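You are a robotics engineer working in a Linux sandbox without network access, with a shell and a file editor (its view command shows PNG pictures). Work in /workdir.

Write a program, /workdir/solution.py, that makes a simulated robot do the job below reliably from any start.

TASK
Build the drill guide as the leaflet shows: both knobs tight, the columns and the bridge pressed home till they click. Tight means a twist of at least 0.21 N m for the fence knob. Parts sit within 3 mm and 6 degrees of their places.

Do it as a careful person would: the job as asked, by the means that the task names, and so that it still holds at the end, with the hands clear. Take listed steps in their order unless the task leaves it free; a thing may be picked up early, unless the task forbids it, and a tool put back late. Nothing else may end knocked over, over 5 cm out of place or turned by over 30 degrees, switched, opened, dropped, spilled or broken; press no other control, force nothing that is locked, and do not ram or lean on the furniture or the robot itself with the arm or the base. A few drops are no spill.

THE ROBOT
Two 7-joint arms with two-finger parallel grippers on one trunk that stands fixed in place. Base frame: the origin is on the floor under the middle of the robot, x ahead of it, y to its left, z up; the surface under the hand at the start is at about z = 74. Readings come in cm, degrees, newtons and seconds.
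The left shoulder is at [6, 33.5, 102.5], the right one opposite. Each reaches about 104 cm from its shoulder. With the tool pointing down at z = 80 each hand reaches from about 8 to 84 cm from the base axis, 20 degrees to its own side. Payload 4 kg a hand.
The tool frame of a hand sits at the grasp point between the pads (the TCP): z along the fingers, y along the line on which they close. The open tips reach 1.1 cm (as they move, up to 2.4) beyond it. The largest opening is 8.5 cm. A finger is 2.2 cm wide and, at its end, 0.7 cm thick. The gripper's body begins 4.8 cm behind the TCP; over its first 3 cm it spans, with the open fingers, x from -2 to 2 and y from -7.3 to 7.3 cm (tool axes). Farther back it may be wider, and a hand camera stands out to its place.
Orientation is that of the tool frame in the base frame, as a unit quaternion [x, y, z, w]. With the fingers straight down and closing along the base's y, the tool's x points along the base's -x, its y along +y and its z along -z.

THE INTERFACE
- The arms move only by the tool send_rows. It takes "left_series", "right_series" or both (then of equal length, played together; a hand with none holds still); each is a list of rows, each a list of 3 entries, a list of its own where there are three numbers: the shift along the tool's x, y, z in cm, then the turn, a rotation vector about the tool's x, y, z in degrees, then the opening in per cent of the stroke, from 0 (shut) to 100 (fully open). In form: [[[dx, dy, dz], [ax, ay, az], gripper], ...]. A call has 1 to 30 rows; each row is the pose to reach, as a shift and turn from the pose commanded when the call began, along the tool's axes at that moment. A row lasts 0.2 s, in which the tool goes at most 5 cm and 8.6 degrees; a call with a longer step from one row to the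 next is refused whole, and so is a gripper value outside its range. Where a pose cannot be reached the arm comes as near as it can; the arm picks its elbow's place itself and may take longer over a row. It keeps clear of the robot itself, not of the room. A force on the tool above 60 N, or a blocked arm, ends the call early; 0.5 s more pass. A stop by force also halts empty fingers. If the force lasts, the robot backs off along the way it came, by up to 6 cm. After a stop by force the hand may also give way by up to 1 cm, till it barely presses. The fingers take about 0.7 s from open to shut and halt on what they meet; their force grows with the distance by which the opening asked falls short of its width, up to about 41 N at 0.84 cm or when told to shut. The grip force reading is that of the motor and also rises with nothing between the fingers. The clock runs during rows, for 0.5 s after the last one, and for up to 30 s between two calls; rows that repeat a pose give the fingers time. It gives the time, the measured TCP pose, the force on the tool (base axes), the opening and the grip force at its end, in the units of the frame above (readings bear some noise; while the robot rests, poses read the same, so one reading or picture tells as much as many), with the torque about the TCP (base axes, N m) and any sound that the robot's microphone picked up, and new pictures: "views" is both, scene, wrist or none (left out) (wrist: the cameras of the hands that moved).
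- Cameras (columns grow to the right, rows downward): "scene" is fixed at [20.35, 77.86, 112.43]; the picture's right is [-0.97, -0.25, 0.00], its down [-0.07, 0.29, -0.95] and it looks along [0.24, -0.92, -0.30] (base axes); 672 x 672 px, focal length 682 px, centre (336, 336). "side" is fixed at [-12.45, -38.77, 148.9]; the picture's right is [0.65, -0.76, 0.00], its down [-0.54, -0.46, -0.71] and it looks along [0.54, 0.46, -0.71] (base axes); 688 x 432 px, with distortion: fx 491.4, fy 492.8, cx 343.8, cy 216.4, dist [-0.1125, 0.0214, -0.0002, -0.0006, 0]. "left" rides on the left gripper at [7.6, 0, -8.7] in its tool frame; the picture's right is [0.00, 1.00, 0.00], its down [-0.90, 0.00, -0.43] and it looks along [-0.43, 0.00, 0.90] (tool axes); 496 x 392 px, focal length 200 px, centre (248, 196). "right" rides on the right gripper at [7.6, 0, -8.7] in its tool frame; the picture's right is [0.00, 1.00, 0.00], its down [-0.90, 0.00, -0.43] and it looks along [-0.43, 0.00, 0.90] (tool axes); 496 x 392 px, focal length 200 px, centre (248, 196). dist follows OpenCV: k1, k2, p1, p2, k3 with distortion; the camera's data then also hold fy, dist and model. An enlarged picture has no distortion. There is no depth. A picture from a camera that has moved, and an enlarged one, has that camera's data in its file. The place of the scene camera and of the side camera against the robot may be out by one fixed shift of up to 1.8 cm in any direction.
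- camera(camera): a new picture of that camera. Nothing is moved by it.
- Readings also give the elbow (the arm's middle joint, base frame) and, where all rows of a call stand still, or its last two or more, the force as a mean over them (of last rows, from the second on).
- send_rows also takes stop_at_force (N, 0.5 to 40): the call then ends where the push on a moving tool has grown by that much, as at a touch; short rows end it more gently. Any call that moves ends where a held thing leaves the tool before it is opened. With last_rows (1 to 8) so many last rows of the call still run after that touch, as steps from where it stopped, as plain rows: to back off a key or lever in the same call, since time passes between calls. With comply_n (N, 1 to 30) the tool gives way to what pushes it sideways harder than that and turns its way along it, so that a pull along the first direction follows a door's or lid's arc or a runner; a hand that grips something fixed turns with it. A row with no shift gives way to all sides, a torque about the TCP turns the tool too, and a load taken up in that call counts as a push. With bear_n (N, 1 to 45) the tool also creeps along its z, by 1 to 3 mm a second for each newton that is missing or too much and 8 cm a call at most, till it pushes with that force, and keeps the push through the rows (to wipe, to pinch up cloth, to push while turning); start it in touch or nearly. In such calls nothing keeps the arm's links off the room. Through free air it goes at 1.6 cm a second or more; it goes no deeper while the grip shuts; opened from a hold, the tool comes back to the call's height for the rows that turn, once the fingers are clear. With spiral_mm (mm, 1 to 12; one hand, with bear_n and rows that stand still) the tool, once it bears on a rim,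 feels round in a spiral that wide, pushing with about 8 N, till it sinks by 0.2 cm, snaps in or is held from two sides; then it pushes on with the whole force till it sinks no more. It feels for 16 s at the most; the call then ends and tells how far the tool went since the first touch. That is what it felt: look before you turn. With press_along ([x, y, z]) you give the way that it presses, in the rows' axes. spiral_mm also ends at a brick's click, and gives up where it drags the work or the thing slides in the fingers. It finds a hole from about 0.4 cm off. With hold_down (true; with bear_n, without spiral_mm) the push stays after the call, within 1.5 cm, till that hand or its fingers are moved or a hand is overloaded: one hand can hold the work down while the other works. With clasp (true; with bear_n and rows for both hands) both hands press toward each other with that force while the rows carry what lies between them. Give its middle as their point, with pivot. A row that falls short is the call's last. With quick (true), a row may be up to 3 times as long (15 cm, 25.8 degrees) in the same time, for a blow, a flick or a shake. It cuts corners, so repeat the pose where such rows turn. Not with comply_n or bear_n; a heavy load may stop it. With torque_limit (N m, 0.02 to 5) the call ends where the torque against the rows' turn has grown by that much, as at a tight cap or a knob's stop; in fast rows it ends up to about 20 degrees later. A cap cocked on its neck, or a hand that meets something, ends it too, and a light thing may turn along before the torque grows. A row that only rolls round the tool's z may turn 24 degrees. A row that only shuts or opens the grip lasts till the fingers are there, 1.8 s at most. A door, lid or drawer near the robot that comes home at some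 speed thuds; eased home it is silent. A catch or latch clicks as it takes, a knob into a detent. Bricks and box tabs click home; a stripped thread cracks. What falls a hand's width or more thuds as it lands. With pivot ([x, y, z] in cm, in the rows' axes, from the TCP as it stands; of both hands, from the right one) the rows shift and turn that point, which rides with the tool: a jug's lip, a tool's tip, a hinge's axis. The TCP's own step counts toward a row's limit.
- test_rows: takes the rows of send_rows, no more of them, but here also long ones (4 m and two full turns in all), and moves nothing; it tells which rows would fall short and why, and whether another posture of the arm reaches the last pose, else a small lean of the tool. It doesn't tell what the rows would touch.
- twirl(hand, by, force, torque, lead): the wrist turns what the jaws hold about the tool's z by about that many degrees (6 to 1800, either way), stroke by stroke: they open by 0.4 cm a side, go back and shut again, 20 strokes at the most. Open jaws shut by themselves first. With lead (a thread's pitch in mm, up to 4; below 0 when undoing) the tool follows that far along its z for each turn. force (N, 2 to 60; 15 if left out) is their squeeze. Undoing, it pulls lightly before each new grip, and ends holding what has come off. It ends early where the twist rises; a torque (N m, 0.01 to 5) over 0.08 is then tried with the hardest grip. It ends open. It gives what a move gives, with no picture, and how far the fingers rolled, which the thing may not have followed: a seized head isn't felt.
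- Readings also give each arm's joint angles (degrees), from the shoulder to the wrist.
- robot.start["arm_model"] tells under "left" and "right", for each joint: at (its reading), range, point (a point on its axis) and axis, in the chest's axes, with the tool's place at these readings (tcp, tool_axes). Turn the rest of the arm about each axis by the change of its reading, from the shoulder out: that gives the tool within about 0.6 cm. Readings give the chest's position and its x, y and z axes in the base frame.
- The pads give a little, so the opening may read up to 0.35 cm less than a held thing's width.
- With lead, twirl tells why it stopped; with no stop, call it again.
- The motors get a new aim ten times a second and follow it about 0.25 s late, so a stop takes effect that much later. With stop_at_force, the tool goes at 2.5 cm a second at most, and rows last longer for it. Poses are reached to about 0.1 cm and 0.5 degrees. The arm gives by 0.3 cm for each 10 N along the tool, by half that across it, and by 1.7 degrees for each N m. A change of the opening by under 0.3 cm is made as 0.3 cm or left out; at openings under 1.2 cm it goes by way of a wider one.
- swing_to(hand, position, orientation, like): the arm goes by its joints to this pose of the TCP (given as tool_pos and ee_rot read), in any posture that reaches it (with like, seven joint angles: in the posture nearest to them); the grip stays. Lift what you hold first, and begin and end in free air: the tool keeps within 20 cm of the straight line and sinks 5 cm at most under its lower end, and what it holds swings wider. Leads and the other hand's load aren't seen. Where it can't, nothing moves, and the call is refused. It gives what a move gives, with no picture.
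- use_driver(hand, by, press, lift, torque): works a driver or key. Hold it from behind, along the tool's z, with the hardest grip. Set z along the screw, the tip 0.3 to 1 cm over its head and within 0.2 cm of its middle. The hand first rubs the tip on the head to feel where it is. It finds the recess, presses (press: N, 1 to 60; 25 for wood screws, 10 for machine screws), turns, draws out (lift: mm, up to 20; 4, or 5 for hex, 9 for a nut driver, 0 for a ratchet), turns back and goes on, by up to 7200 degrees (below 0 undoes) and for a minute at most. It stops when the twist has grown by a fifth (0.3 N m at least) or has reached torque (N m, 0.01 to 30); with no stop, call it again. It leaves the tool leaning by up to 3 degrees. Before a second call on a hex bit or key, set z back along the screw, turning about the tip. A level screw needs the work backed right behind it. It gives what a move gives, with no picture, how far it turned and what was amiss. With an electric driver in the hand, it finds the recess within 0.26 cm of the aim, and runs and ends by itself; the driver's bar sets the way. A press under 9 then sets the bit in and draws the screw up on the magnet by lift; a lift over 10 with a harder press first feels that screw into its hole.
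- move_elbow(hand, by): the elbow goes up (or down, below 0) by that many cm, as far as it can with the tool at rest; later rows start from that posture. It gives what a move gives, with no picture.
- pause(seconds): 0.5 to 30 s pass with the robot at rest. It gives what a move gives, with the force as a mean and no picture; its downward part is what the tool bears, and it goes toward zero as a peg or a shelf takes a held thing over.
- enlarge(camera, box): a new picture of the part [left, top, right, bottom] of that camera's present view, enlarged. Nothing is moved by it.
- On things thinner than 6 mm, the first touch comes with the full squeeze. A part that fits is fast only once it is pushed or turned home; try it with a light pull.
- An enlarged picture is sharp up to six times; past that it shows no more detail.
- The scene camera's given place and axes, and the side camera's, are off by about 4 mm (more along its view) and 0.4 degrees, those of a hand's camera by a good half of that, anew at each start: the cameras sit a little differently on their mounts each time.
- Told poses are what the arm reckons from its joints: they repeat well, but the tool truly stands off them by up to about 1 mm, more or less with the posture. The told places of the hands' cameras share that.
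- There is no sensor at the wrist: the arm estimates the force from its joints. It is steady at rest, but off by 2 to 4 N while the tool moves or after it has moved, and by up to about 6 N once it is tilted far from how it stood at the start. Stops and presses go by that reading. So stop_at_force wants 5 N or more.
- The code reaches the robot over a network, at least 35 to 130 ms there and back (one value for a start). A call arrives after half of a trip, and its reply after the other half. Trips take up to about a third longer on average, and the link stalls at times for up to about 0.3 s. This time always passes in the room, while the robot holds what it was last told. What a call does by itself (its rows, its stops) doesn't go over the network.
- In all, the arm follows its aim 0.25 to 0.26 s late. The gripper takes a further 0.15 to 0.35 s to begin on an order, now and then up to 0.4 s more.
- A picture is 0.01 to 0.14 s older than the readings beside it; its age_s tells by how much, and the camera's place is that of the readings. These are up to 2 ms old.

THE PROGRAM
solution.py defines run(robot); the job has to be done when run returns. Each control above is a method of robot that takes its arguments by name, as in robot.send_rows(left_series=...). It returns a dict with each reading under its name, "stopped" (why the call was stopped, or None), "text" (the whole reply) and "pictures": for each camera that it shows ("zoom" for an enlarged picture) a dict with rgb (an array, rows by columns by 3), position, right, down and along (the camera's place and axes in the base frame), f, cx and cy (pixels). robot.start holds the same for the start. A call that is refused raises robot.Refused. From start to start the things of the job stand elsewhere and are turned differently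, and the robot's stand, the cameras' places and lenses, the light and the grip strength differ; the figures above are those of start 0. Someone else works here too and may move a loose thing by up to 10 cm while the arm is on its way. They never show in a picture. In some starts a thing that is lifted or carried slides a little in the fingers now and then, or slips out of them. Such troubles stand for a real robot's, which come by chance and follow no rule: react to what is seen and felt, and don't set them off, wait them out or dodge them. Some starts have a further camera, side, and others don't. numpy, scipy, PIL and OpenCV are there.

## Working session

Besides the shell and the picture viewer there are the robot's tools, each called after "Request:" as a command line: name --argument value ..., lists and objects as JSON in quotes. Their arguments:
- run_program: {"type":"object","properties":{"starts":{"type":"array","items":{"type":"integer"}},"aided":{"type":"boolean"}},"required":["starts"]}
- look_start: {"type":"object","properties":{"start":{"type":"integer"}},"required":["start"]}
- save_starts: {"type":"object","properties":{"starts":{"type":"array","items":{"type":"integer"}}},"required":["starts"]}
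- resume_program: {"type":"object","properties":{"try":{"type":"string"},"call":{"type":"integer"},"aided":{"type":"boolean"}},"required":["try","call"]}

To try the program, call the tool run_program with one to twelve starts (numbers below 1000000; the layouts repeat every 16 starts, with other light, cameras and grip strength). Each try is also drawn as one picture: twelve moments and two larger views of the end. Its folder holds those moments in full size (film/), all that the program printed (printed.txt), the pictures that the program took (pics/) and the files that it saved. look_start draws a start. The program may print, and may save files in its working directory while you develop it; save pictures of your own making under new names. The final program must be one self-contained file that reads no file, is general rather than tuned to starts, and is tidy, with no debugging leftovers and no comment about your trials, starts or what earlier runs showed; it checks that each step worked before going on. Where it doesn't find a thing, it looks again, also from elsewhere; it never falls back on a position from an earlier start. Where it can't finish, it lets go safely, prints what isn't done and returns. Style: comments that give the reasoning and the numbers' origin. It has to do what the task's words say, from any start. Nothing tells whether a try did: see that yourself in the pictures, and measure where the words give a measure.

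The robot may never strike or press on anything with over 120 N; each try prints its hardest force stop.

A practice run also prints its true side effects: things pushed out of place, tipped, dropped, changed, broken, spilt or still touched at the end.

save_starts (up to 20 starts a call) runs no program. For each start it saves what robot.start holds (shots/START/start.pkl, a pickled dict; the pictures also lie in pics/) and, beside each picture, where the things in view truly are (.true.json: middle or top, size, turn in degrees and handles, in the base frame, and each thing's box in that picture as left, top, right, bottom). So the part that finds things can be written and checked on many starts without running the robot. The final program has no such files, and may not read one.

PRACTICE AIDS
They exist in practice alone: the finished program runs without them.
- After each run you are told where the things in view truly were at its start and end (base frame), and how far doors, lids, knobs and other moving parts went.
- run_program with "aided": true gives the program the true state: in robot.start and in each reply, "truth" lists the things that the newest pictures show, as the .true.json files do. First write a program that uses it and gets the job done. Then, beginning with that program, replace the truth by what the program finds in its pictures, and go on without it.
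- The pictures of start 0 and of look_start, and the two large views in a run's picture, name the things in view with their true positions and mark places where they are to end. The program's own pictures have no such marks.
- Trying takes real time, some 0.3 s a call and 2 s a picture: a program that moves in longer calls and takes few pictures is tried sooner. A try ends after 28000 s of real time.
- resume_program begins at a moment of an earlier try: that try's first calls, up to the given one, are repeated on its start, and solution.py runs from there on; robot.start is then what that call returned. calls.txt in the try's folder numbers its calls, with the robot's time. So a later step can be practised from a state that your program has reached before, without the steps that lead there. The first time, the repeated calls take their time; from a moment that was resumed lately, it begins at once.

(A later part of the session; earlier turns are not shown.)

```bash
cd /workdir/dev; sed -n 420,570p g_job.py; cat e_arm.py
```

```text
    def tighten(self, step):
        """Runs a knob down with the hand on its side, and tightens it while the other hand holds the base."""
        hand, helper = sorted(self.hands, key=lambda h: -h.side * step.seat[1, 3])
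        spinner = Spinner(hand, apply(self.bench.base, step.seat[:3, 3]))
        self.travel(hand, spinner.at(0, -3), spinner.opening)
        try:
            if not hand.feel(spinner.at(0), 0.4):
                raise Trouble("the fingers met something on their way to the knob")
            stops = 0  # in a row; now and then one comes from the noise in the reading
            while self.turned < RUN_DOWN - SHORT_STROKE:
                stops = 0 if spinner.long_stroke(min(LONG_STROKE, RUN_DOWN - self.turned)) else stops + 1
                self.turned = self.turned + spinner.angle if stops < 3 else RUN_DOWN
            # For the short strokes the camera, which juts out by 10 cm, is turned away from the other hand.
            start = min(range(0, LONG_STROKE - SHORT_STROKE + 1, 20),
                        key=lambda a: spinner.at(a + SHORT_STROKE / 2)[:2, 0] @ [0.5, helper.side])
            spinner.roll(start + SHORT_STROKE)
            self.hold_base(helper, [spinner.at(start + share * SHORT_STROKE) for share in (0, 0.5, 1)])
            spinner.finish(start)
        finally:
            spinner.open()
            if not near(helper.aim, helper.rest, 2, 20):
                helper.go(shifted(helper.aim, 5 * UP))
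                self.park(helper)
            hand.go(shifted(hand.aim, 3 * UP))

    def press_home(self, step, clicks):
        """Presses with the shut finger tips over each column till the part has clicked."""
        hand, top = self.active, step.seat[2, 3] + step.kind.height
        for force, mouth in itertools.product((30, 42), step.mouths):
            if self.rig.clicks > clicks:
                return
            spot = apply(self.bench.base, [*mouth[:2], top + tip_of(0)])
            self.travel(hand, self.upright_over(hand, spot + 1.5 * UP), 0.0)
            if hand.feel(shifted(hand.aim, -1.9 * UP), 0.15):
                raise Trouble(f"the finger tips did not meet the {step.kind.name}")
            hand.press(force)
            hand.go(shifted(hand.aim, 5 * UP))
        if self.rig.clicks == clicks:
            raise Trouble(f"the {step.kind.name} doesn't click")

    # -- checking

    def sits(self, step, expected):
        """Looks whether a part that is on the list of loose ones is in its place. Gives it, as it was seen."""
        bench, kind = self.bench, step.kind
        part = min((p for p in bench.loose if p.kind is kind),
                   key=lambda p: off_seat(kind, p.T, bench.base @ expected))
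        for count in (1, 3):
            views = self.look_at(apply(bench.base @ expected, kind.middle), max(kind.radius + 1.5, 7), count, [part])
            if not self.measure_guide(views, 0.4, 3.0):
                self.find_guide()
            part.T, others = bench.base @ expected, bench.bodies([part])
            slack = (0.08, 0.08, 0.6 if kind is KNOB else 0.4, 3, 3, 1)
            seen = scored(kind, settle(kind.shape, part.T, views, slack, others)[0], views, others, slack)
            if seen.score > SEATED and step.has(inv(bench.base) @ seen.T):
                part.T = seen.T
                return part
        return None

    # -- the whole

    def bring(self, step):
        """Moves a part toward its place. Tells whether it should be there now."""
        goal = self.bench.base @ step.start
        part = self.locate(step.kind, goal)
        if step.has(inv(self.bench.base) @ part.T):
            return True
        self.misses.append(Part(part.kind, part.T))  # until the fingers have got it
        hands = [(hand, 0.3 * (hand is not self.active)) for hand in self.hands]
        plan, direct = plan_for(self.bench, part, goal, step.may_drop, hands)
        if plan is None:
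            self.drag(part)
            self.misses.pop()
            return False
        self.take(part, plan)
        self.misses.pop()
        self.turned = 0
        if direct:
            self.insert(step, plan)
        else:
            self.lay_down(plan.hand, plan.goal)
        return direct

    def fasten(self, step, part, clicks):
        if step.kind is KNOB:
            self.tighten(step)
            # One view tells the height to about 2 mm; a knob that is jammed on the first turn stands 6 higher.
            if not self.sits(step, step.seat) or off_seat(KNOB, part.T, self.bench.base @ step.seat)[0] > 0.4:
                raise Trouble("the knob is not down on the fence")
        elif step.kind in (COLUMN, BRIDGE):
            self.press_home(step, clicks)

    def do(self, step):
        bench, clicks, placed = self.bench, self.rig.clicks, False
        for memory in [self.misses] + [hand.mishaps for hand in self.hands]:
            memory.clear()
        for _ in range(14):
            try:
                part = placed and self.sits(step, step.start)
                if part:
                    self.fasten(step, part, clicks)
                    bench.loose.remove(part)
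                    bench.built.append((step.kind, step.seat))
                    return
                placed = False
                placed = self.bring(step)
            except Trouble as trouble:
                print(f"{step.kind.name}: {trouble}")
                if not self.active.has_lost():  # a slip is chance, and no fault of the pose
                    self.active.mishaps.append(self.active.aim)
                self.recover()
                with reported():  # whatever went wrong may have shifted the base
                    self.find_guide()
        raise Trouble(f"the {step.kind.name} is not in its place")

    def begin(self):
        for _ in range(3):
            try:
                return self.survey()
            except Trouble as trouble:
                print(trouble)
                self.seek_base()
        raise Trouble("the bench could not be made out")

    def build(self):
        self.begin()
        for step in STEPS:
            self.do(step)

    def withdraw(self):
        self.recover()
        for hand in sorted(self.hands, key=lambda h: h is not self.active):
            self.park(hand)


def run(robot):
    job = Job(robot)
    try:
        job.build()
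        print("The drill guide is built.")
    except Trouble as trouble:
        print(f"Stopped: {trouble}. Not done: " + ", ".join(s.kind.name for s in STEPS[len(job.bench.built):]))
    try:
        job.withdraw()
    except Trouble as trouble:
        print(f"The hands could not be drawn back: {trouble}")


# ---------------------------------------------------------------------------
# The arms
# ---------------------------------------------------------------------------

DOWN = np.diag([-1.0, 1.0, -1.0])  # the tool pointing down and closing along y
# The hand camera in the tool's frame, as the robot's description gives it (columns: right, down, along).
CAMERA = pose([7.6, 0, -8.7], np.array([[0, 1, 0], [-0.902, 0, -0.4314], [-0.4314, 0, 0.902]]).T)
FOCAL, PICTURE = 200.0, np.array([496, 392])
STROKE = 8.5
UPPER_ARM, FOREARM, WRIST = 42.1, 31.45, 30.95  # from the joints' points in robot.start["arm_model"]


def tip_of(width):
    """How far the finger tips reach past the TCP: 2.4 nearly shut and 1.1 open, as they swing on links."""
    return 2.4 - 5.7 * (1 - np.sqrt(1 - ((width / 2 - 0.6) / 5.7) ** 2))


def finger_boxes(width, gap):
    """The fingers in the tool's frame, as pictures show them, swept from a width to `gap` more on each side."""
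    tip, inner, outer = tip_of(width), width / 2, width / 2 + gap
    spans = [(1.1, inner, outer + 0.75, tip - 3.75, tip),  # pad: half thickness, from and to in y, from and to in z
             (0.8, inner, outer + 1.35, tip - 3.9, tip - 0.65),  # its back
             (1.4, inner + 0.1, outer + 1.3, tip - 6.2, tip - 3.8),  # its joint
             (1.8, inner + 0.1, outer + 1.2, -7, tip - 6.1),  # inner link
             (0.85, outer, outer + 3.3, tip - 6.2, tip - 4.3),  # knuckle
             (0.6, outer, min(outer + 4.8, 7.3), -9, tip - 6)]  # outer link
    return [box(-half, half, s * y0, s * y1, z0, z1) for half, y0, y1, z0, z1 in spans for s in (-1, 1)]


# Behind the fingers: palm, hinges, plug, camera and its bracket, a second module, the wrist.
HAND_BODY = [box(-1.25, 1.25, -4.3, 4.3, -10.3, -4.8), box(-2, 2, -3, 3, -8.7, -6.8),
             box(-5.4, -2.9, -1.4, 1.4, -12, -8.3), box(6.4, 9.9, -1.3, 1.3, -11.6, -8.3),
             box(3.7, 7, -1, 1, -12.5, -10.2), box(3, 7, -4.6, 4.6, -16.2, -13.7),
             disc(7.7, -22, -10.1), disc(9.5, -36, -22)]


def lattice(prisms, step):
    """Points on the prisms' surfaces, with their corners."""
    points = []
    for s in prisms:
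        half = s.core + s.radius
        spans = [(s.centre[k] - half[k], s.centre[k] + half[k]) for k in (0, 1)] + [(s.z0, s.z1)]
        axes = [np.linspace(a, b, int(np.ceil((b - a) / (step * (2 if s.radius else 1)))) + 1) for a, b in spans]
        p = np.array(list(itertools.product(*axes)))
        p = p[((p == p.min(0)) | (p == p.max(0))).any(1)]
        if s.radius:
            p[:, :2] *= np.minimum(1, s.radius / np.maximum(norm(p[:, :2]), 0.1))[:, None]
        points.append(p)
    return np.vstack(points)


BODY_POINTS = lattice(HAND_BODY, 1.3)


@functools.lru_cache(None)
def finger_points(width, gap):
    boxes = finger_boxes(width, gap)
    return np.vstack([lattice([b], 0.6 if k < 4 else 1.0) for k, b in enumerate(boxes)])


@functools.lru_cache(None)
def gripper(width):
    """What of the gripper stands in its camera's view."""
    return Shape(finger_boxes(width, 0) + HAND_BODY[:2])


class Trouble(Exception):
    """A step did not go as planned; the text says what was seen or felt."""


@contextlib.contextmanager
def reported():
    """For a step whose failure is no reason to stop."""
    try:
        yield
    except Trouble as trouble:
        print(f"  {trouble}")


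def aimed(lean, spin):
    """The tool's rotation when it is spun about its axis and then leant (a level rotation vector)."""
    return rot(lean) @ rot_z(spin) @ DOWN


def lean_and_spin(R):
    leant = rot_between(-UP, R[:, 2])
    return rotvec(leant), yaw_of(leant.T @ R @ DOWN)


def leg(a, b, winding=0, bow=1, step=3.5, turn=8.0):
    """Poses after a up to b, a row apart.

    winding: extra turns about the tool's axis. With a bow over 1, the tool stands more upright midway.
    """
    (lean_a, spin_a), (lean_b, spin_b) = lean_and_spin(a[:3, :3]), lean_and_spin(b[:3, :3])
    spin = wrap(spin_b - spin_a) + 360 * winding
    shift = b[:3, 3] - a[:3, 3]
    count = int(max(norm(shift) / step, np.hypot(spin, norm(lean_b - lean_a)) / turn)) + 1
    while True:
        part = np.arange(count + 1)[:, None] / count
        turns = aimed((1 - part) ** bow * lean_a + part ** bow * lean_b, spin_a + part[:, 0] * spin)
        if norm(rotvec(np.swapaxes(turns[:-1], 1, 2) @ turns[1:])).max() <= turn:
            return list(pose(a[:3, 3] + part * shift, turns)[1:])
        count += 1


class Rig:
    """The robot and its latest readings."""

    def __init__(self, robot):
        self.robot, self.reading = robot, dict(robot.start)
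        self.clicks = 0

    def call(self, name, **arguments):
        try:
            reply = getattr(self.robot, name)(**arguments)
        except self.robot.Refused as reason:
            raise Trouble(f"the robot refused a move ({reason})") from reason
        self.reading.update(reply)
        self.clicks += sum(line.count("snap") + line.count("click")
                           for line in reply["text"].splitlines() if line.startswith("heard"))
        return reply


class Hand:
    """One arm with its gripper and camera."""

    def __init__(self, rig, name):
        self.rig, self.name, self.side = rig, name, 1 if name == "left" else -1
        model = rig.reading["arm_model"][name]
        self.shoulder = np.add(rig.reading["chest position"], np.array(model["point"][1]) @ rig.reading["chest axes"])
        self.aim = self.pose()  # the pose last commanded, from which the next rows count
        self.opening = STROKE
        self.lens = Lens()
        self.rest = pose([45, 50 * self.side, 102], aimed([0, 0, 0], 110 * self.side))  # clear of the board
        self.held = None  # a Part, with its pose in the tool's frame
        self.held_width, self.source = 0.0, None  # the opening on it, and the pose from which it was taken
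        self.balks = 0  # how many of its latest moves in a row fell short
        self.mishaps = []  # poses in which it has failed at the step in hand

    def read(self, what):
        return np.array(self.rig.reading[f"{self.name}_{what}"], float)

    def pose(self):
        return pose(self.read("tool_pos"), Rotation.from_quat(self.read("ee_rot")).as_matrix())

    def width(self):
        return float(self.read("gripper_width"))

    # -- what the arm can reach

    def elbow_circle(self, tools):
        """The wrist, and the centre and two radii (up, outward) of the circle on which the elbow lies."""
        wrist = tools[..., :3, 3] - WRIST * tools[..., :3, 2]
        reach, way = norm(wrist - self.shoulder)[..., None], unit(wrist - self.shoulder)
        along = (UPPER_ARM ** 2 - FOREARM ** 2 + reach ** 2) / (2 * reach)
        radius = np.sqrt(np.maximum(UPPER_ARM ** 2 - along ** 2, 1e-3))
        return (wrist, self.shoulder + along * way,
                radius * unit(UP - way * way[..., 2:]), radius * unit(np.cross(UP, way)) * self.side)

    def swivel(self):
        """How far the elbow now stands outward from its highest place."""
        _, centre, up, out = self.elbow_circle(self.pose())
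        arm = self.read("elbow") - centre
        return np.degrees(np.arctan2(arm @ out, arm @ up))

    def joints(self, tools, swivel):
        """Joints 4 to 7 (elbow and wrist), the ones that come to their ends over a table."""
        wrist, centre, up, out = self.elbow_circle(tools)
        elbow = centre + up * np.cos(np.radians(swivel)) + out * np.sin(np.radians(swivel))
        upper, fore, z = unit(elbow - self.shoulder), unit(wrist - elbow), tools[..., :3, 2]
        hinge, knuckle = unit(np.cross(upper, fore)), unit(np.cross(fore, z))
        return (angle_about(upper, fore, hinge), angle_about(hinge, knuckle, fore) * self.side,
                angle_about(fore, z, knuckle), angle_about(knuckle, -tools[..., :3, 1], z) * self.side)

    def leeway(self, tools):
        """Degrees to spare at the tightest joint. The arm picks its own elbow, so two places are tried."""
        wrist, centre, up, _ = self.elbow_circle(tools)
        # The shoulder is singular where the upper arm stands upright, so that has to lean forward.
        forward = (unit(centre + up - self.shoulder) * unit((wrist - self.shoulder) * [1, 1, 0])).sum(-1)
        # The wrist also has to stay in front of the trunk.
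        spare = 2 * np.minimum(np.degrees(np.arcsin(forward)) - 4, wrist[..., 0] - self.shoulder[0] - 3)
        for swivel in (5, 30):
            j4, j5, j6, j7 = self.joints(tools, swivel)
            # The ends are 145, 175, 117 and 175. A stretched elbow or wrist is singular, and a wrist that is bent
            # upward nearly stretches on its way there. By swinging its elbow the arm gains some 45 degrees of roll,
            # so the last joint never quite rules a pose out.
            bent = j6 * np.sin(np.radians(np.maximum(abs(j5), 90)))
            spare = np.minimum.reduce([spare, 140 - j4, j4 - 18, 113 - j6, bent - 20, (190 - abs(j7)) / 4])
        return spare

    def distrust(self, tools):
        """A cost for poses within 12 cm and some 50 degrees of one that has failed: the next try goes another way."""
        return sum(2 * ramp(norm(norm(tools[..., :3, :3] - T[:3, :3])), 1.2, 0.2) * (norm(tools[..., 3] - T[:, 3]) < 12)
                   for T in self.mishaps)

    def turning_leg(self, a, b):
        """A leg from a to b that winds and bows so as to keep the joints off their ends and the wrist bent."""
        def strain(path):
            j7 = self.joints(np.array([self.pose(), a] + path), 15)[3]
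            roll = abs(np.unwrap(np.append(self.read("joint angles")[6], j7), period=360)[-1])
            return roll + 10 * max(3 - self.leeway(np.array(path)).min(), 0) + len(path) / 10
        return min((leg(a, b, winding, bow) for winding in (0, -1, 1) for bow in (1, 3)), key=strain)

    # -- moving

    def play(self, poses, openings=None, **options):
        """Sends poses as rows. Tells whether they all ran."""
        openings = [self.opening] * len(poses) if openings is None else openings
        for first in range(0, len(poses), 30):
            steps = inv(self.aim) @ np.array(poses[first:first + 30])
            rows = [[T[:3, 3].tolist(), rotvec(T[:3, :3]).tolist(), float(np.clip(100 * w / STROKE, 0, 100))]
                    for T, w in zip(steps, openings[first:])]
            reply = self.rig.call("send_rows", **{f"{self.name}_series": rows}, **options)
            self.aim, self.opening = poses[first + len(rows) - 1], openings[first + len(rows) - 1]
            self.balks = self.balks + 1 if "out of reach" in reply["text"] else 0
            cut = bool(reply["stopped"] or self.balks)
            if cut or "bear_n" in options:
                self.aim = self.pose()
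            if cut:
                return False
        return True

    def fly(self, poses, openings=None):
        """Plays poses through free air and makes sure that the tool got there."""
        arrived = self.play(poses + poses[-1:], openings and openings + openings[-1:])
        self.check_hold()
        if not arrived:
            self.mishaps.append(poses[-1])
            raise Trouble(f"the {self.name} hand stopped on its way ({self.rig.reading['stopped'] or 'out of reach'})")
        # After a press the robot's own aim differs from ours; in free air the tool's pose shows it.
        if not near(self.pose(), self.aim, 0.25, 1.2):
            self.aim = self.pose()
            self.play(leg(self.aim, poses[-1]) + poses[-1:])

    def is_wound(self):
        """Whether the upper arm has passed through upright: the shoulder is then inside out and near its ends."""
        _, tilt, twist = self.read("joint angles")[:3]
        return tilt < 0 or abs(twist) > 120

    def swing(self, goal):
        """Takes the arm by its joints to a pose, in its plain posture."""
        self.rig.call("swing_to", hand=self.name, position=goal[:3, 3].tolist(), like=[0, 20, 0, 90, 0, 70, 45],
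                      orientation=Rotation.from_matrix(goal[:3, :3]).as_quat().tolist())
        self.aim, self.balks = self.pose(), 0

    def straighten(self):
        """Stands the tool upright as it rises, as far as that goes: this takes the wrist away from its limits."""
        spin = lean_and_spin(self.aim[:3, :3])[1]
        self.play(leg(self.aim, pose(self.aim[:3, 3] + 10 * UP, aimed([0, 0, 0], spin))))

    def go(self, goal):
        self.fly(leg(self.aim, goal))

    def feel(self, goal, step=0.3, force=6.0):
        """Goes slowly toward the goal. Tells whether it got there without a touch.

        The force reading may jump in free air, so a touch counts once it has come twice at the same place.
        """
        stop = np.full(3, np.inf)
        for _ in range(4):
            arrived = self.play(leg(self.aim, goal, step=step, turn=2.0), stop_at_force=force)
            self.check_hold()
            if arrived or norm(self.aim[:3, 3] - stop) < 0.12:
                break
            stop = self.aim[:3, 3]
        return arrived

    def press(self, force, **options):
        """Pushes along the tool for two seconds."""
        self.play([self.aim] * 10, bear_n=force, **options)

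    def has_lost(self):
        return self.held is not None and self.width() < self.held_width - 0.6

    def check_hold(self):
        if self.has_lost():
            raise Trouble(f"the {self.held.kind.name} has left the fingers")

    def jaws(self, opening):
        self.play([self.aim], [opening])

    # -- looking

    def view(self, picture):
        return View(picture, self.lens, [(gripper(round(self.width(), 1)), self.pose())])

    def snap(self, box):
        return self.view(self.rig.call("enlarge", camera=self.name, box=[int(v) for v in box])["pictures"]["zoom"])

    def look(self, points):
        """A picture enlarged on the given points."""
        q = apply(inv(self.pose() @ CAMERA @ self.lens.mount), points)
        pixels = np.clip(PICTURE / 2 + FOCAL * q[:, :2] / np.maximum(q[:, 2:], 1), 0, PICTURE)
        low, high = pixels.min(0), pixels.max(0)
        size = PICTURE * np.clip(((high - low) / PICTURE).max(), 1 / 6, 1)  # no more detail past six times
        corner = np.clip((low + high - size) / 2, 0, PICTURE - size)
        return self.snap(np.append(corner, corner + size))


def viewpoint(eye, target, spin):
    """The tool's pose that has the camera at `eye` and the target in the part clear of the fingers."""
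    R = aimed(rotvec(rot_between(-UP, unit(target - eye))), spin)
    return pose(eye - R @ CAMERA[:3, 3], R)


def around(points, margin):
    """The points, spread by a margin every way."""
    return (np.reshape(points, (-1, 1, 3)) + margin * np.vstack([np.eye(3), -np.eye(3)])).reshape(-1, 3)
```

```bash
cd /workdir/dev; cat f_plan.py g_knob.py
```

```text
# ---------------------------------------------------------------------------
# Planning: how to take a part, where to look from, which way to go
# ---------------------------------------------------------------------------

class Space:
    """The bench as height maps, widened sideways by several margins."""

    def __init__(self, bench, without=()):
        self.grid, self.bench, self.heights = bench.grid, bench, bench.heights(without)
        self.maps = {}

    def lift(self, tools, points, margin):
        """How far each tool pose must rise for the points that ride on it to clear the bench."""
        if margin not in self.maps:
            self.maps[margin] = cv2.dilate(self.heights, disc_kernel(margin / self.grid.step)).ravel()
        lifts = [np.zeros(0)]
        for first in range(0, len(tools), 500):
            at = apply(tools[first:first + 500], points)
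            lifts.append((self.maps[margin][self.grid.cells(at)] - at[..., 2]).max(-1))
        return np.concatenate(lifts)

    def shortfall(self, tools, width, gap, care=1.0):
        """How far each pose lies too low for the gripper. The pictures place things to about 1 mm."""
        return np.maximum(self.lift(tools, finger_points(width, gap), 0.15 * care) + 0.12 * care,
                          self.lift(tools, BODY_POINTS, 0.6 * care) + 0.5 * care)

    def crowding(self, tools, width, gap):
        """A cost for poses that clear their neighbours only narrowly."""
        return (0.6 * (self.lift(tools, finger_points(width, gap), 0.6) > -0.1)
                + 0.6 * (self.lift(tools, BODY_POINTS, 2.0) > -1))

    def backed_off(self, tool, width, gap, least=3.0):
        """The tool drawn back along its axis till the way straight up is free: a part may overhang the fingers."""
        tools = tool @ pose(-np.outer(np.arange(least, 12, 0.5), UP))
        return tools[(self.shortfall(tools, width, gap, 0.5) <= 0).argmax()]

    def room(self, level):
        """For each cell, how far the bare surface at that level reaches round it."""
        bare = (abs(self.heights - level) < 0.05).astype(np.uint8)
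        return cv2.distanceTransform(bare, cv2.DIST_L2, 5) * self.grid.step

    def headroom(self, tools, hand):
        """The rise after which a hand and its load may travel: low, since a load may slip, but well clear."""
        points = np.vstack([finger_points(0.0, STROKE / 2), BODY_POINTS])
        if hand.held:
            points = np.vstack([points, apply(hand.held.T, lattice(hand.held.kind.shape.solids, 1.0))])
        lowest = apply(tools, points)[..., 2].min(-1)
        # The springs, 6 tall, are the tallest of the small things that might stand where they weren't seen.
        return np.maximum(self.lift(tools, points, 2.0) + 1.5, self.bench.floor.max() + 7.0 - lowest)


def route(space, hand, goal):
    """Poses to the goal: up as far as needed, across, and down. Also gives the number of those that rise."""
    level = np.array([hand.aim] + hand.turning_leg(hand.aim, goal))
    z = level[:, 2, 3] + np.maximum(space.headroom(level, hand), 0)
    z = ndimage.maximum_filter1d(z, 3)
    level[:, 2, 3] = np.minimum(np.maximum.accumulate(z), np.maximum.accumulate(z[::-1])[::-1])
    poses = leg(hand.aim, level[0]) if level[0, 2, 3] > hand.aim[2, 3] + 0.05 else []
    rising = len(poses)
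    for a, b in zip(level, list(level[1:]) + [goal]):
        poses += leg(a, b, step=4.5, turn=8.3) if not near(a, b, 0.01, 0.1) else []
    return poses or [goal], rising


def lookouts(space, hand, target, radius, count, others):
    """Poses from which the hand's camera sees a place from different sides, in a handy order."""
    nearest = max(17.0, 2.2 * radius)
    # The fingers hide what lies more than 33 degrees inward from the tool's axis.
    inward = max(33 - np.degrees(np.arcsin(radius / nearest)), 8)
    tools, ways = [], []
    for azimuth, lean in itertools.product(range(0, 360, 20), (4, 18)):
        way = rot_z(azimuth) @ rot([0, inward + lean, 0]) @ UP
        R = rot_z(azimuth) @ rot([0, lean, 0]) @ rot_z(180) @ DOWN
        farther = pose(target + np.outer(nearest + np.arange(0, 18, 2), way) - R @ CAMERA[:3, 3], R)
        tools += list(farther[space.headroom(farther, hand) <= 0][:1])
        ways += [way] * (len(tools) - len(ways))
    tools, ways = np.reshape(tools, (-1, 4, 4)), np.array(ways)
    eyes, chosen = (tools @ CAMERA)[:, :3, 3], []
    marks = around(target + 0.3 * UP, 0.3 * radius)[[0, 1, 2, 3, 4]]
    hidden = [np.any([shape.hides(apply(inv(T), marks), apply(inv(T), eye), 0.2, 0.5) for shape, T in others], 0).mean()
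              if others else 0 for eye in eyes]
    cost = 0.04 * norm(eyes - target) + 3 * np.array(hidden) + ways[:, 2] + hand.distrust(tools)
    cost[hand.leeway(tools) < 3] = np.inf
    roll, now = hand.joints(tools, 15)[3], hand.read("joint angles")[6]
    while len(chosen) < count and np.isfinite(cost).any():
        best = (cost + abs(roll - now) / 250).argmin()
        chosen.append(tools[best])
        apart, now = norm(ways - ways[best]), roll[best]
        cost = np.where(apart > 0.25, cost + 3 * ramp(apart, 1.0, 0.2), np.inf)
    return chosen


class Grasps:
    """All the ways to hold a kind of part: the tool's pose in the part's frame, the width, and a cost."""

    def __init__(self, kind, shift):
        """shift: the share of a step by which the table's angles are moved, to make further tables."""
        self.kind, rows = kind, []
        depths, sides = (0.05, 0.22, 0.38, 0.6, 0.9, 1.4, 2.0), (0, -0.45, 0.45, -0.8, 0.8, -1.1, 1.1)
        ways = itertools.product(enumerate(kind.grips), np.arange(-172.5, 181, 7.5) + 7.5 * shift[0], depths, sides)
        for style, ((rank, (centre, width, band, azimuths)), slant, depth, side) in enumerate(ways):
            # The line along which a pad meets the part, and the length of it that lies well on the pad.
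            R, tip = rot([0, slant, 0]) @ DOWN, tip_of(width)
            held = np.array([side, 0, tip - depth])
            x, _, z = (held + np.outer(np.linspace(-0.5, 0.5, 21) * band, R[2])).T
            contact = band * np.mean((abs(x) < 1.05) & (z < tip - 0.1) & (z > tip - 3.6))
            if contact > 0.44:
                cost = 1.5 * (1 - min(contact, 2.5) / min(band, 2.5)) + 0.8 * abs(side) + 0.5 * rank
                turns = rot_z(np.array(azimuths) - 90.0 + 15 * shift[1] * (azimuths is ANY_WAY)) @ R
                rows += [(tool, width, cost, style) for tool in pose(centre - turns @ held, turns)]
        self.tools, self.widths, self.costs, self.styles = (np.array(column) for column in zip(*rows))
        self.checked = {}

    def fits(self, index):
        """Whether the gripper clears the part itself, also as it comes and goes."""
        if index not in self.checked:
            points = np.vstack([finger_points(self.widths[index] + 0.3, 0.75), BODY_POINTS])
            points = apply(self.tools[index], np.vstack([points - back * UP for back in (0, 1, 2.5)]))
            points = points[norm(points - self.kind.shape.centre) < self.kind.shape.reach + 0.2]
            self.checked[index] = not len(points) or self.kind.shape.distance(points, False).min() > 0.08
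        return self.checked[index]


grasps_of = functools.lru_cache(None)(Grasps)

# A hand takes a part by a grasp, its pads opened `gap` on each side, and lets it go `drop` above a goal.
Plan = collections.namedtuple("Plan", "cost hand grasp width gap goal drop", defaults=(None, 0.0))
NO_WAY = Plan(np.inf, None, None, 0, 0)
RELEASE_GAP = 0.4
SQUEEZES = (0.8, 1.0, 0.0), (0.35, 1.0, 0.7), (0.3, 0.5, 2.0), (0.25, 0.0, 3.5)  # gap, share of the margins, cost


def awkwardness(hand, tools):
    """A cost for leaning and for joints near their ends, at a pose and above it; endless out of reach."""
    lean = 180 - tilt_of(tools)
    spare = np.minimum(hand.leeway(tools), hand.leeway(shifted(tools, 12 * UP)))
    cost = lean / 60 + (lean / 45) ** 2 + ramp(spare, 10, 0) + 2 * ramp(-hand.side * tools[..., 1, 3], 10, 30)
    cost += 1.5 * ramp(-tools[..., 2, 0], 0.5, 0.85)  # from underneath, the camera sees little
    return np.where((spare > 0) & (lean < 78), cost + hand.distrust(tools), np.inf)


def ways_to_take(space, kind, T, hands, shift=(0, 0)):
    """Yields the grasps by which a hand can take the part where it lies, roughly best first.

    hands: (hand, extra cost). Clearance is slow to check, so it is checked in batches as they are wanted.
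    """
    grasps = grasps_of(kind, shift)
    tools = T @ grasps.tools
    index = np.flatnonzero((tilt_of(tools) > 117) & (abs(tools[:, 2, 1]) < 0.45))  # downward, the pads near level
    costs = np.array([grasps.costs[index] + awkwardness(hand, tools[index]) + extra for hand, extra in hands])
    order = np.argsort(costs, axis=None)[:np.isfinite(costs).sum()]
    given = set()
    for first in range(0, len(order), 240):
        which, place = np.unravel_index(order[first:first + 240], costs.shape)
        left, plans = np.ones(len(place), bool), []
        for (gap, care, extra), width in itertools.product(SQUEEZES, np.unique(grasps.widths)):
            fit = np.flatnonzero(left & (grasps.widths[index[place]] == width))
            for back in (0, 3):
                fit = fit[space.shortfall(tools[index[place[fit]]] @ pose(-back * UP), width, gap, care) <= 0]
            left[fit] = False
            total = costs[which[fit], place[fit]] + extra + space.crowding(tools[index[place[fit]]], width, gap)
            plans += [(cost, h, i, gap) for cost, h, i in zip(total, which[fit], index[place[fit]])]
        for cost, h, i, gap in sorted(plans):
            # Round a round part, grasps that differ only in their way to close serve a goal alike.
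            key = h, grasps.styles[i] if kind.round else i
            if key not in given and grasps.fits(i):
                given.add(key)
                yield Plan(cost, hands[h][0], grasps.tools[i], grasps.widths[i], gap)


def way_to_bring(space, takes, goals, may_drop):
    """The best of the takes together with the best of the goals that its grasp allows, or None."""
    best = None
    for plan in takes:
        bound = np.inf if best is None else best.cost
        if plan.cost > bound + 0.5:
            break
        tools = goals @ plan.grasp
        costs = plan.cost + awkwardness(plan.hand, tools)
        index = np.argsort(costs)[:min(48, (costs < bound).sum())]
        drop = np.zeros(len(index))
        for back in (0, 3):
            drop = np.maximum(drop, space.shortfall(tools[index] @ pose(-back * UP), plan.width, RELEASE_GAP))
            index, drop = index[drop <= may_drop], drop[drop <= may_drop]
        crowding = space.crowding(shifted(tools[index], np.outer(drop, UP)), plan.width, RELEASE_GAP)
        costs = costs[index] + crowding + 0.15 * np.sqrt(drop)
        if len(index) and costs.min() < bound:
            best = plan._replace(cost=costs.min(), goal=goals[index[costs.argmin()]], drop=drop[costs.argmin()])
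    return best


def variants(kind, T):
    """The poses that are as good as T: a round part may be spun, a reversible one turned over."""
    poses = T @ pose(R=rot_z(np.arange(0, 360, 15.0))) if kind.round else T[None]
    return np.vstack([poses, poses @ pose(kind.height * UP, rot([180, 0, 0]))]) if kind.reversible else poses


def free_spots(space, radius, count):
    """The most open places on the board."""
    board, points, spots = space.bench.floor.max(), space.grid.points(), []
    room = space.room(board)
    while len(spots) < count and room.max() > radius:
        spots.append(points.reshape(-1, 3)[room.argmax()])
        room[norm(points - spots[-1]) < 5] = 0
    return np.reshape(spots, (-1, 3)) + board * UP


def plan_for(bench, part, goal, may_drop, hands):
    """The best plan to bring a part to its goal, and whether it gets there.

    One grasp can turn a part by some 100 degrees at the most, and a cramped place may allow only a poor
    one. Then the plan is to lay it down in the open, in the way that makes the next grasp easy.
    """
    kind, space = part.kind, Space(bench, [part])
    goals, skin = variants(kind, goal), kind.shape.skin()[0]
    takes = ways_to_take(space, kind, part.T, hands)
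    if next(ways_to_take(space, kind, part.T, hands), NO_WAY).cost > 4:  # cramped: every degree counts
        finer = itertools.product((0, 1 / 3, 2 / 3), (0, 0.25, 0.5, 0.75))
        takes = iter(sorted((plan for shift in finer for plan in ways_to_take(space, kind, part.T, hands, shift)),
                            key=lambda plan: plan.cost))

    def again():
        nonlocal takes
        takes, copy = itertools.tee(takes)
        return copy

    direct = way_to_bring(space, again(), goals, may_drop)
    if direct and direct.cost < 6.5:
        return direct, True
    choices = [(direct.cost + 2, direct, True)] if direct else []
    for rest in kind.rests[:3]:
        if tilt_of(rest) > tilt_of(part.T) + 25 or 0 < tilt_of(rest) < 70:
            continue
        lying = pose(-rest @ kind.middle * [1, 1, 0] - (skin @ rest[2]).min() * UP, rest)
        for spot in free_spots(space, 2.5, 3):
            poses = pose(spot, rot_z(np.arange(0, 360, 15.0))) @ lying
            poses = poses[space.lift(poses, skin[::4], 0.6) < 0.05]
            if kind.round and abs(rest[2, 2]) < 0.5:
                poses = np.reshape([variants(kind, T) for T in poses], (-1, 4, 4))
            plan = way_to_bring(space, again(), poses, 0.15)
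            if plan:
                then = way_to_bring(space, ways_to_take(space, kind, plan.goal, hands), goals, may_drop)
                choices.append((plan.cost + (then.cost if then else 20 + tilt_of(rest) / 10), plan, False))
    return min(choices, key=lambda c: c[0])[1:] if choices else (None, False)


def pressing_poses(space, hand, spots, leans):
    """Poses with the shut finger tips on one of the spots, the tool leant by one of the leans, and their costs."""
    turns = np.array([aimed(lean, spin) for lean in leans for spin in range(0, 360, 20)])
    tips = tip_of(0) * turns[:, :, 2] * [1, 1, 0]
    tips[:, 2] = (turns[:, 2] @ finger_points(0.0, 0.0).T).min(1)
    tools = np.vstack([pose(spot - tips, turns) for spot in spots])
    costs = awkwardness(hand, tools) + space.crowding(shifted(tools, 0.3 * UP), 0.0, 0.0)
    return tools, np.where(space.shortfall(tools, 0.0, 0.0) > 0, np.inf, costs)


def plan_drag(bench, part, hands):
    """How to draw a part that can't be gripped into the open with a finger tip: the hand, its pose, the shift."""
    space, points = Space(bench, [part]), spread(apply(part.T, part.kind.shape.skin()[0]), 300)
    top = np.append(part.middle[:2], points[norm((points - part.middle)[:, :2]) < 1.3, 2].max())
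    room = np.maximum(space.room(bench.floor.max()), space.room(bench.table)).ravel()
    shifts = (np.arange(1.5, 9.1, 0.5)[:, None, None] * rot_z(np.arange(0, 360, 15.0))[:, :, 0]).reshape(-1, 3)
    paths = points + (np.linspace(0, 1, 7)[:, None, None] * shifts)[:, :, None]
    # What it lies against counts as a snag from the outset; on the way there may be no more of them.
    snags = (space.heights.ravel()[space.grid.cells(paths)] > paths[..., 2] + 0.3).mean(-1)
    merits = np.minimum(room[space.grid.cells(paths[-1])], 2.0).min(-1) - 0.08 * norm(shifts)
    merits -= 30 * (snags.max(0) - snags[0])
    leans = [0 * UP] + [rot_z(azimuth) @ [0, lean, 0] for lean in (15, 30, 45) for azimuth in range(0, 360, 30)]
    starts = [(hand, *pressing_poses(space, hand, [top + 0.2 * UP], leans)) for hand in hands]
    choices = []
    while len(choices) < 20 * len(hands) and merits.max() > -3:
        shift = shifts[merits.argmax()]
        merits[norm(shifts - shift) < 1.1] = -np.inf
        then = next(ways_to_take(space, part.kind, shifted(part.T, shift), [(hand, 0) for hand in hands]), NO_WAY)
        for hand, tools, costs in starts:
            clear = [space.shortfall(shifted(tools, share * shift), 0.0, 0.0) <= 0 for share in (1 / 3, 2 / 3, 1)]
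            costs = np.where(np.all(clear, 0), costs + awkwardness(hand, shifted(tools, shift)), np.inf)
            cost = costs.min() + min(then.cost, 8) + 0.02 * len(choices) + 0.15 * norm(shift)
            choices.append((cost, hand, tools[costs.argmin()], shift))
    if not any(np.isfinite(choice[0]) for choice in choices):
        raise Trouble(f"the {part.kind.name} lies where the fingers can't get at it")
    return min(choices, key=lambda c: c[0])[1:]


# ---------------------------------------------------------------------------
# Screwing a knob down
# ---------------------------------------------------------------------------

KNOB_WIDTH = 2.8
RUN_DOWN = 2080  # degrees: a knob goes 0.6 cm down a 1 mm thread, so it meets the fence after 2160
LONG_STROKE, SHORT_STROKE = 260, 60  # the wrist has some 270 degrees to give


class Spinner:
    """A hand that stands upright over a knob and turns it in strokes of the wrist."""

    def __init__(self, hand, seat):
        # With the tips 0.8 over the fence, the pads cover the knob's head all the way down.
        tools = pose(seat + (0.8 + tip_of(KNOB_WIDTH)) * UP, aimed([0, 0, 0], np.arange(0, 360, 5.0)))
        self.first = tools[abs(hand.side * hand.joints(tools, 15)[3] + 135).argmin()]  # the wrist wound back
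        self.hand, self.angle, self.opening = hand, 0.0, KNOB_WIDTH + 2 * RELEASE_GAP

    def at(self, angle, down=0.0):
        return shifted(self.first @ pose(R=rot_z(angle)), -down * UP)

    def roll(self, end, stride=23.0, down=0.0, **options):
        """Rolls the tool to an angle. Tells whether it got there."""
        angles = np.linspace(self.angle, end, max(int(np.ceil(abs(end - self.angle) / stride)), 1) + 1)[1:]
        arrived = self.hand.play([self.at(angle, down) for angle in angles], **options)
        self.angle = end if arrived else (rotvec(self.first[:3, :3].T @ self.hand.aim[:3, :3])[2] + 40) % 360 - 40
        return arrived

    def shut(self):
        self.hand.jaws(0.0)
        if abs(self.hand.width() - KNOB_WIDTH) > 0.4:
            raise Trouble("the knob is not between the fingers")

    def open(self):
        self.hand.jaws(self.opening)

    def long_stroke(self, angle):
        """Turns a knob that runs free. Tells whether it did so all the way."""
        self.roll(0)
        self.shut()
        # 0.45 cm of give in the arm bears down with some 10 N: the thread takes, and the base stays.
        self.hand.play([self.at(0, 0.2), self.at(0, 0.4)])
        free = self.roll(angle, down=0.45, torque_limit=0.28)
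        self.open()
        self.hand.play([self.at(self.angle)])
        return free

    def twist_at(self, angle):
        """The twist read at an angle. It has a bias of up to 0.15 N m, and each reading errs afresh by 0.07."""
        if not self.roll(angle):
            raise Trouble("the wrist stopped on the knob")
        return self.hand.read("moment")[2]

    def short_stroke(self, start, bias):
        """Turns step by step till the knob stands firm, well over the 0.21 N m that count as tight.

        On the fence the twist grows by 0.1 N m in 10 degrees. A weak grip gives way at about 0.4 N m: the pads
        then climb from the flats of the twelve-sided head onto its corners, which are 0.1 cm farther apart.
        """
        twists, widths = [], [self.hand.width()]
        for angle in start + np.arange(5, SHORT_STROKE + 1, 5):
            twists.append(self.twist_at(angle) - bias)
            widths.append(self.hand.width())
            climbed = widths[-1] - min(widths) > 0.06 and np.sort(twists)[-3:].sum() > 3 * 0.25
            if climbed or twists[-1] > 0.45:
                return True
        return False

    def finish(self, start):
        """Tightens till two strokes in a row end firm: the twist may also peak where the knob first meets the fence."""
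        idle, firm = [], 0
        for _ in range(20):
            self.roll(start + SHORT_STROKE)
            idle += [self.twist_at(start + share * SHORT_STROKE) for share in (0.8, 0.6, 0.4, 0.2, 0)]
            self.shut()
            firm = firm + 1 if self.short_stroke(start, np.mean(idle)) else 0
            self.open()
            if firm == 2:
                return
        raise Trouble("the knob doesn't come tight")


def steadying_pose(bench, hand, busy):
    """A pose with the shut finger tips just over the base's plate, clear of the other hand's `busy` poses."""
    spots = apply(bench.base, [(4.8, 6.5 * hand.side, PLATE + 0.3), (-1.6, 7.5 * hand.side, PLATE + 0.3)])
    leans = [rot_z(hand.side * azimuth) @ [0, lean, 0] for lean in (12, 22, 32) for azimuth in (45, 90, 135)]
    tools, costs = pressing_poses(Space(bench), hand, spots, leans)
    points = np.vstack([finger_points(0.0, 0.0), BODY_POINTS])
    other = Shape(finger_boxes(KNOB_WIDTH, RELEASE_GAP) + HAND_BODY)
    for tool in tools[np.argsort(costs)[:np.isfinite(costs).sum()]]:
        swept = np.vstack([apply(tool, points) + rise * UP for rise in (0, 6, 12, 18)])
        if all(other.distance(apply(inv(T), swept), False).min() > 2.5 for T in busy):
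            return tool
    raise Trouble("the other hand finds no room to hold the base")
```

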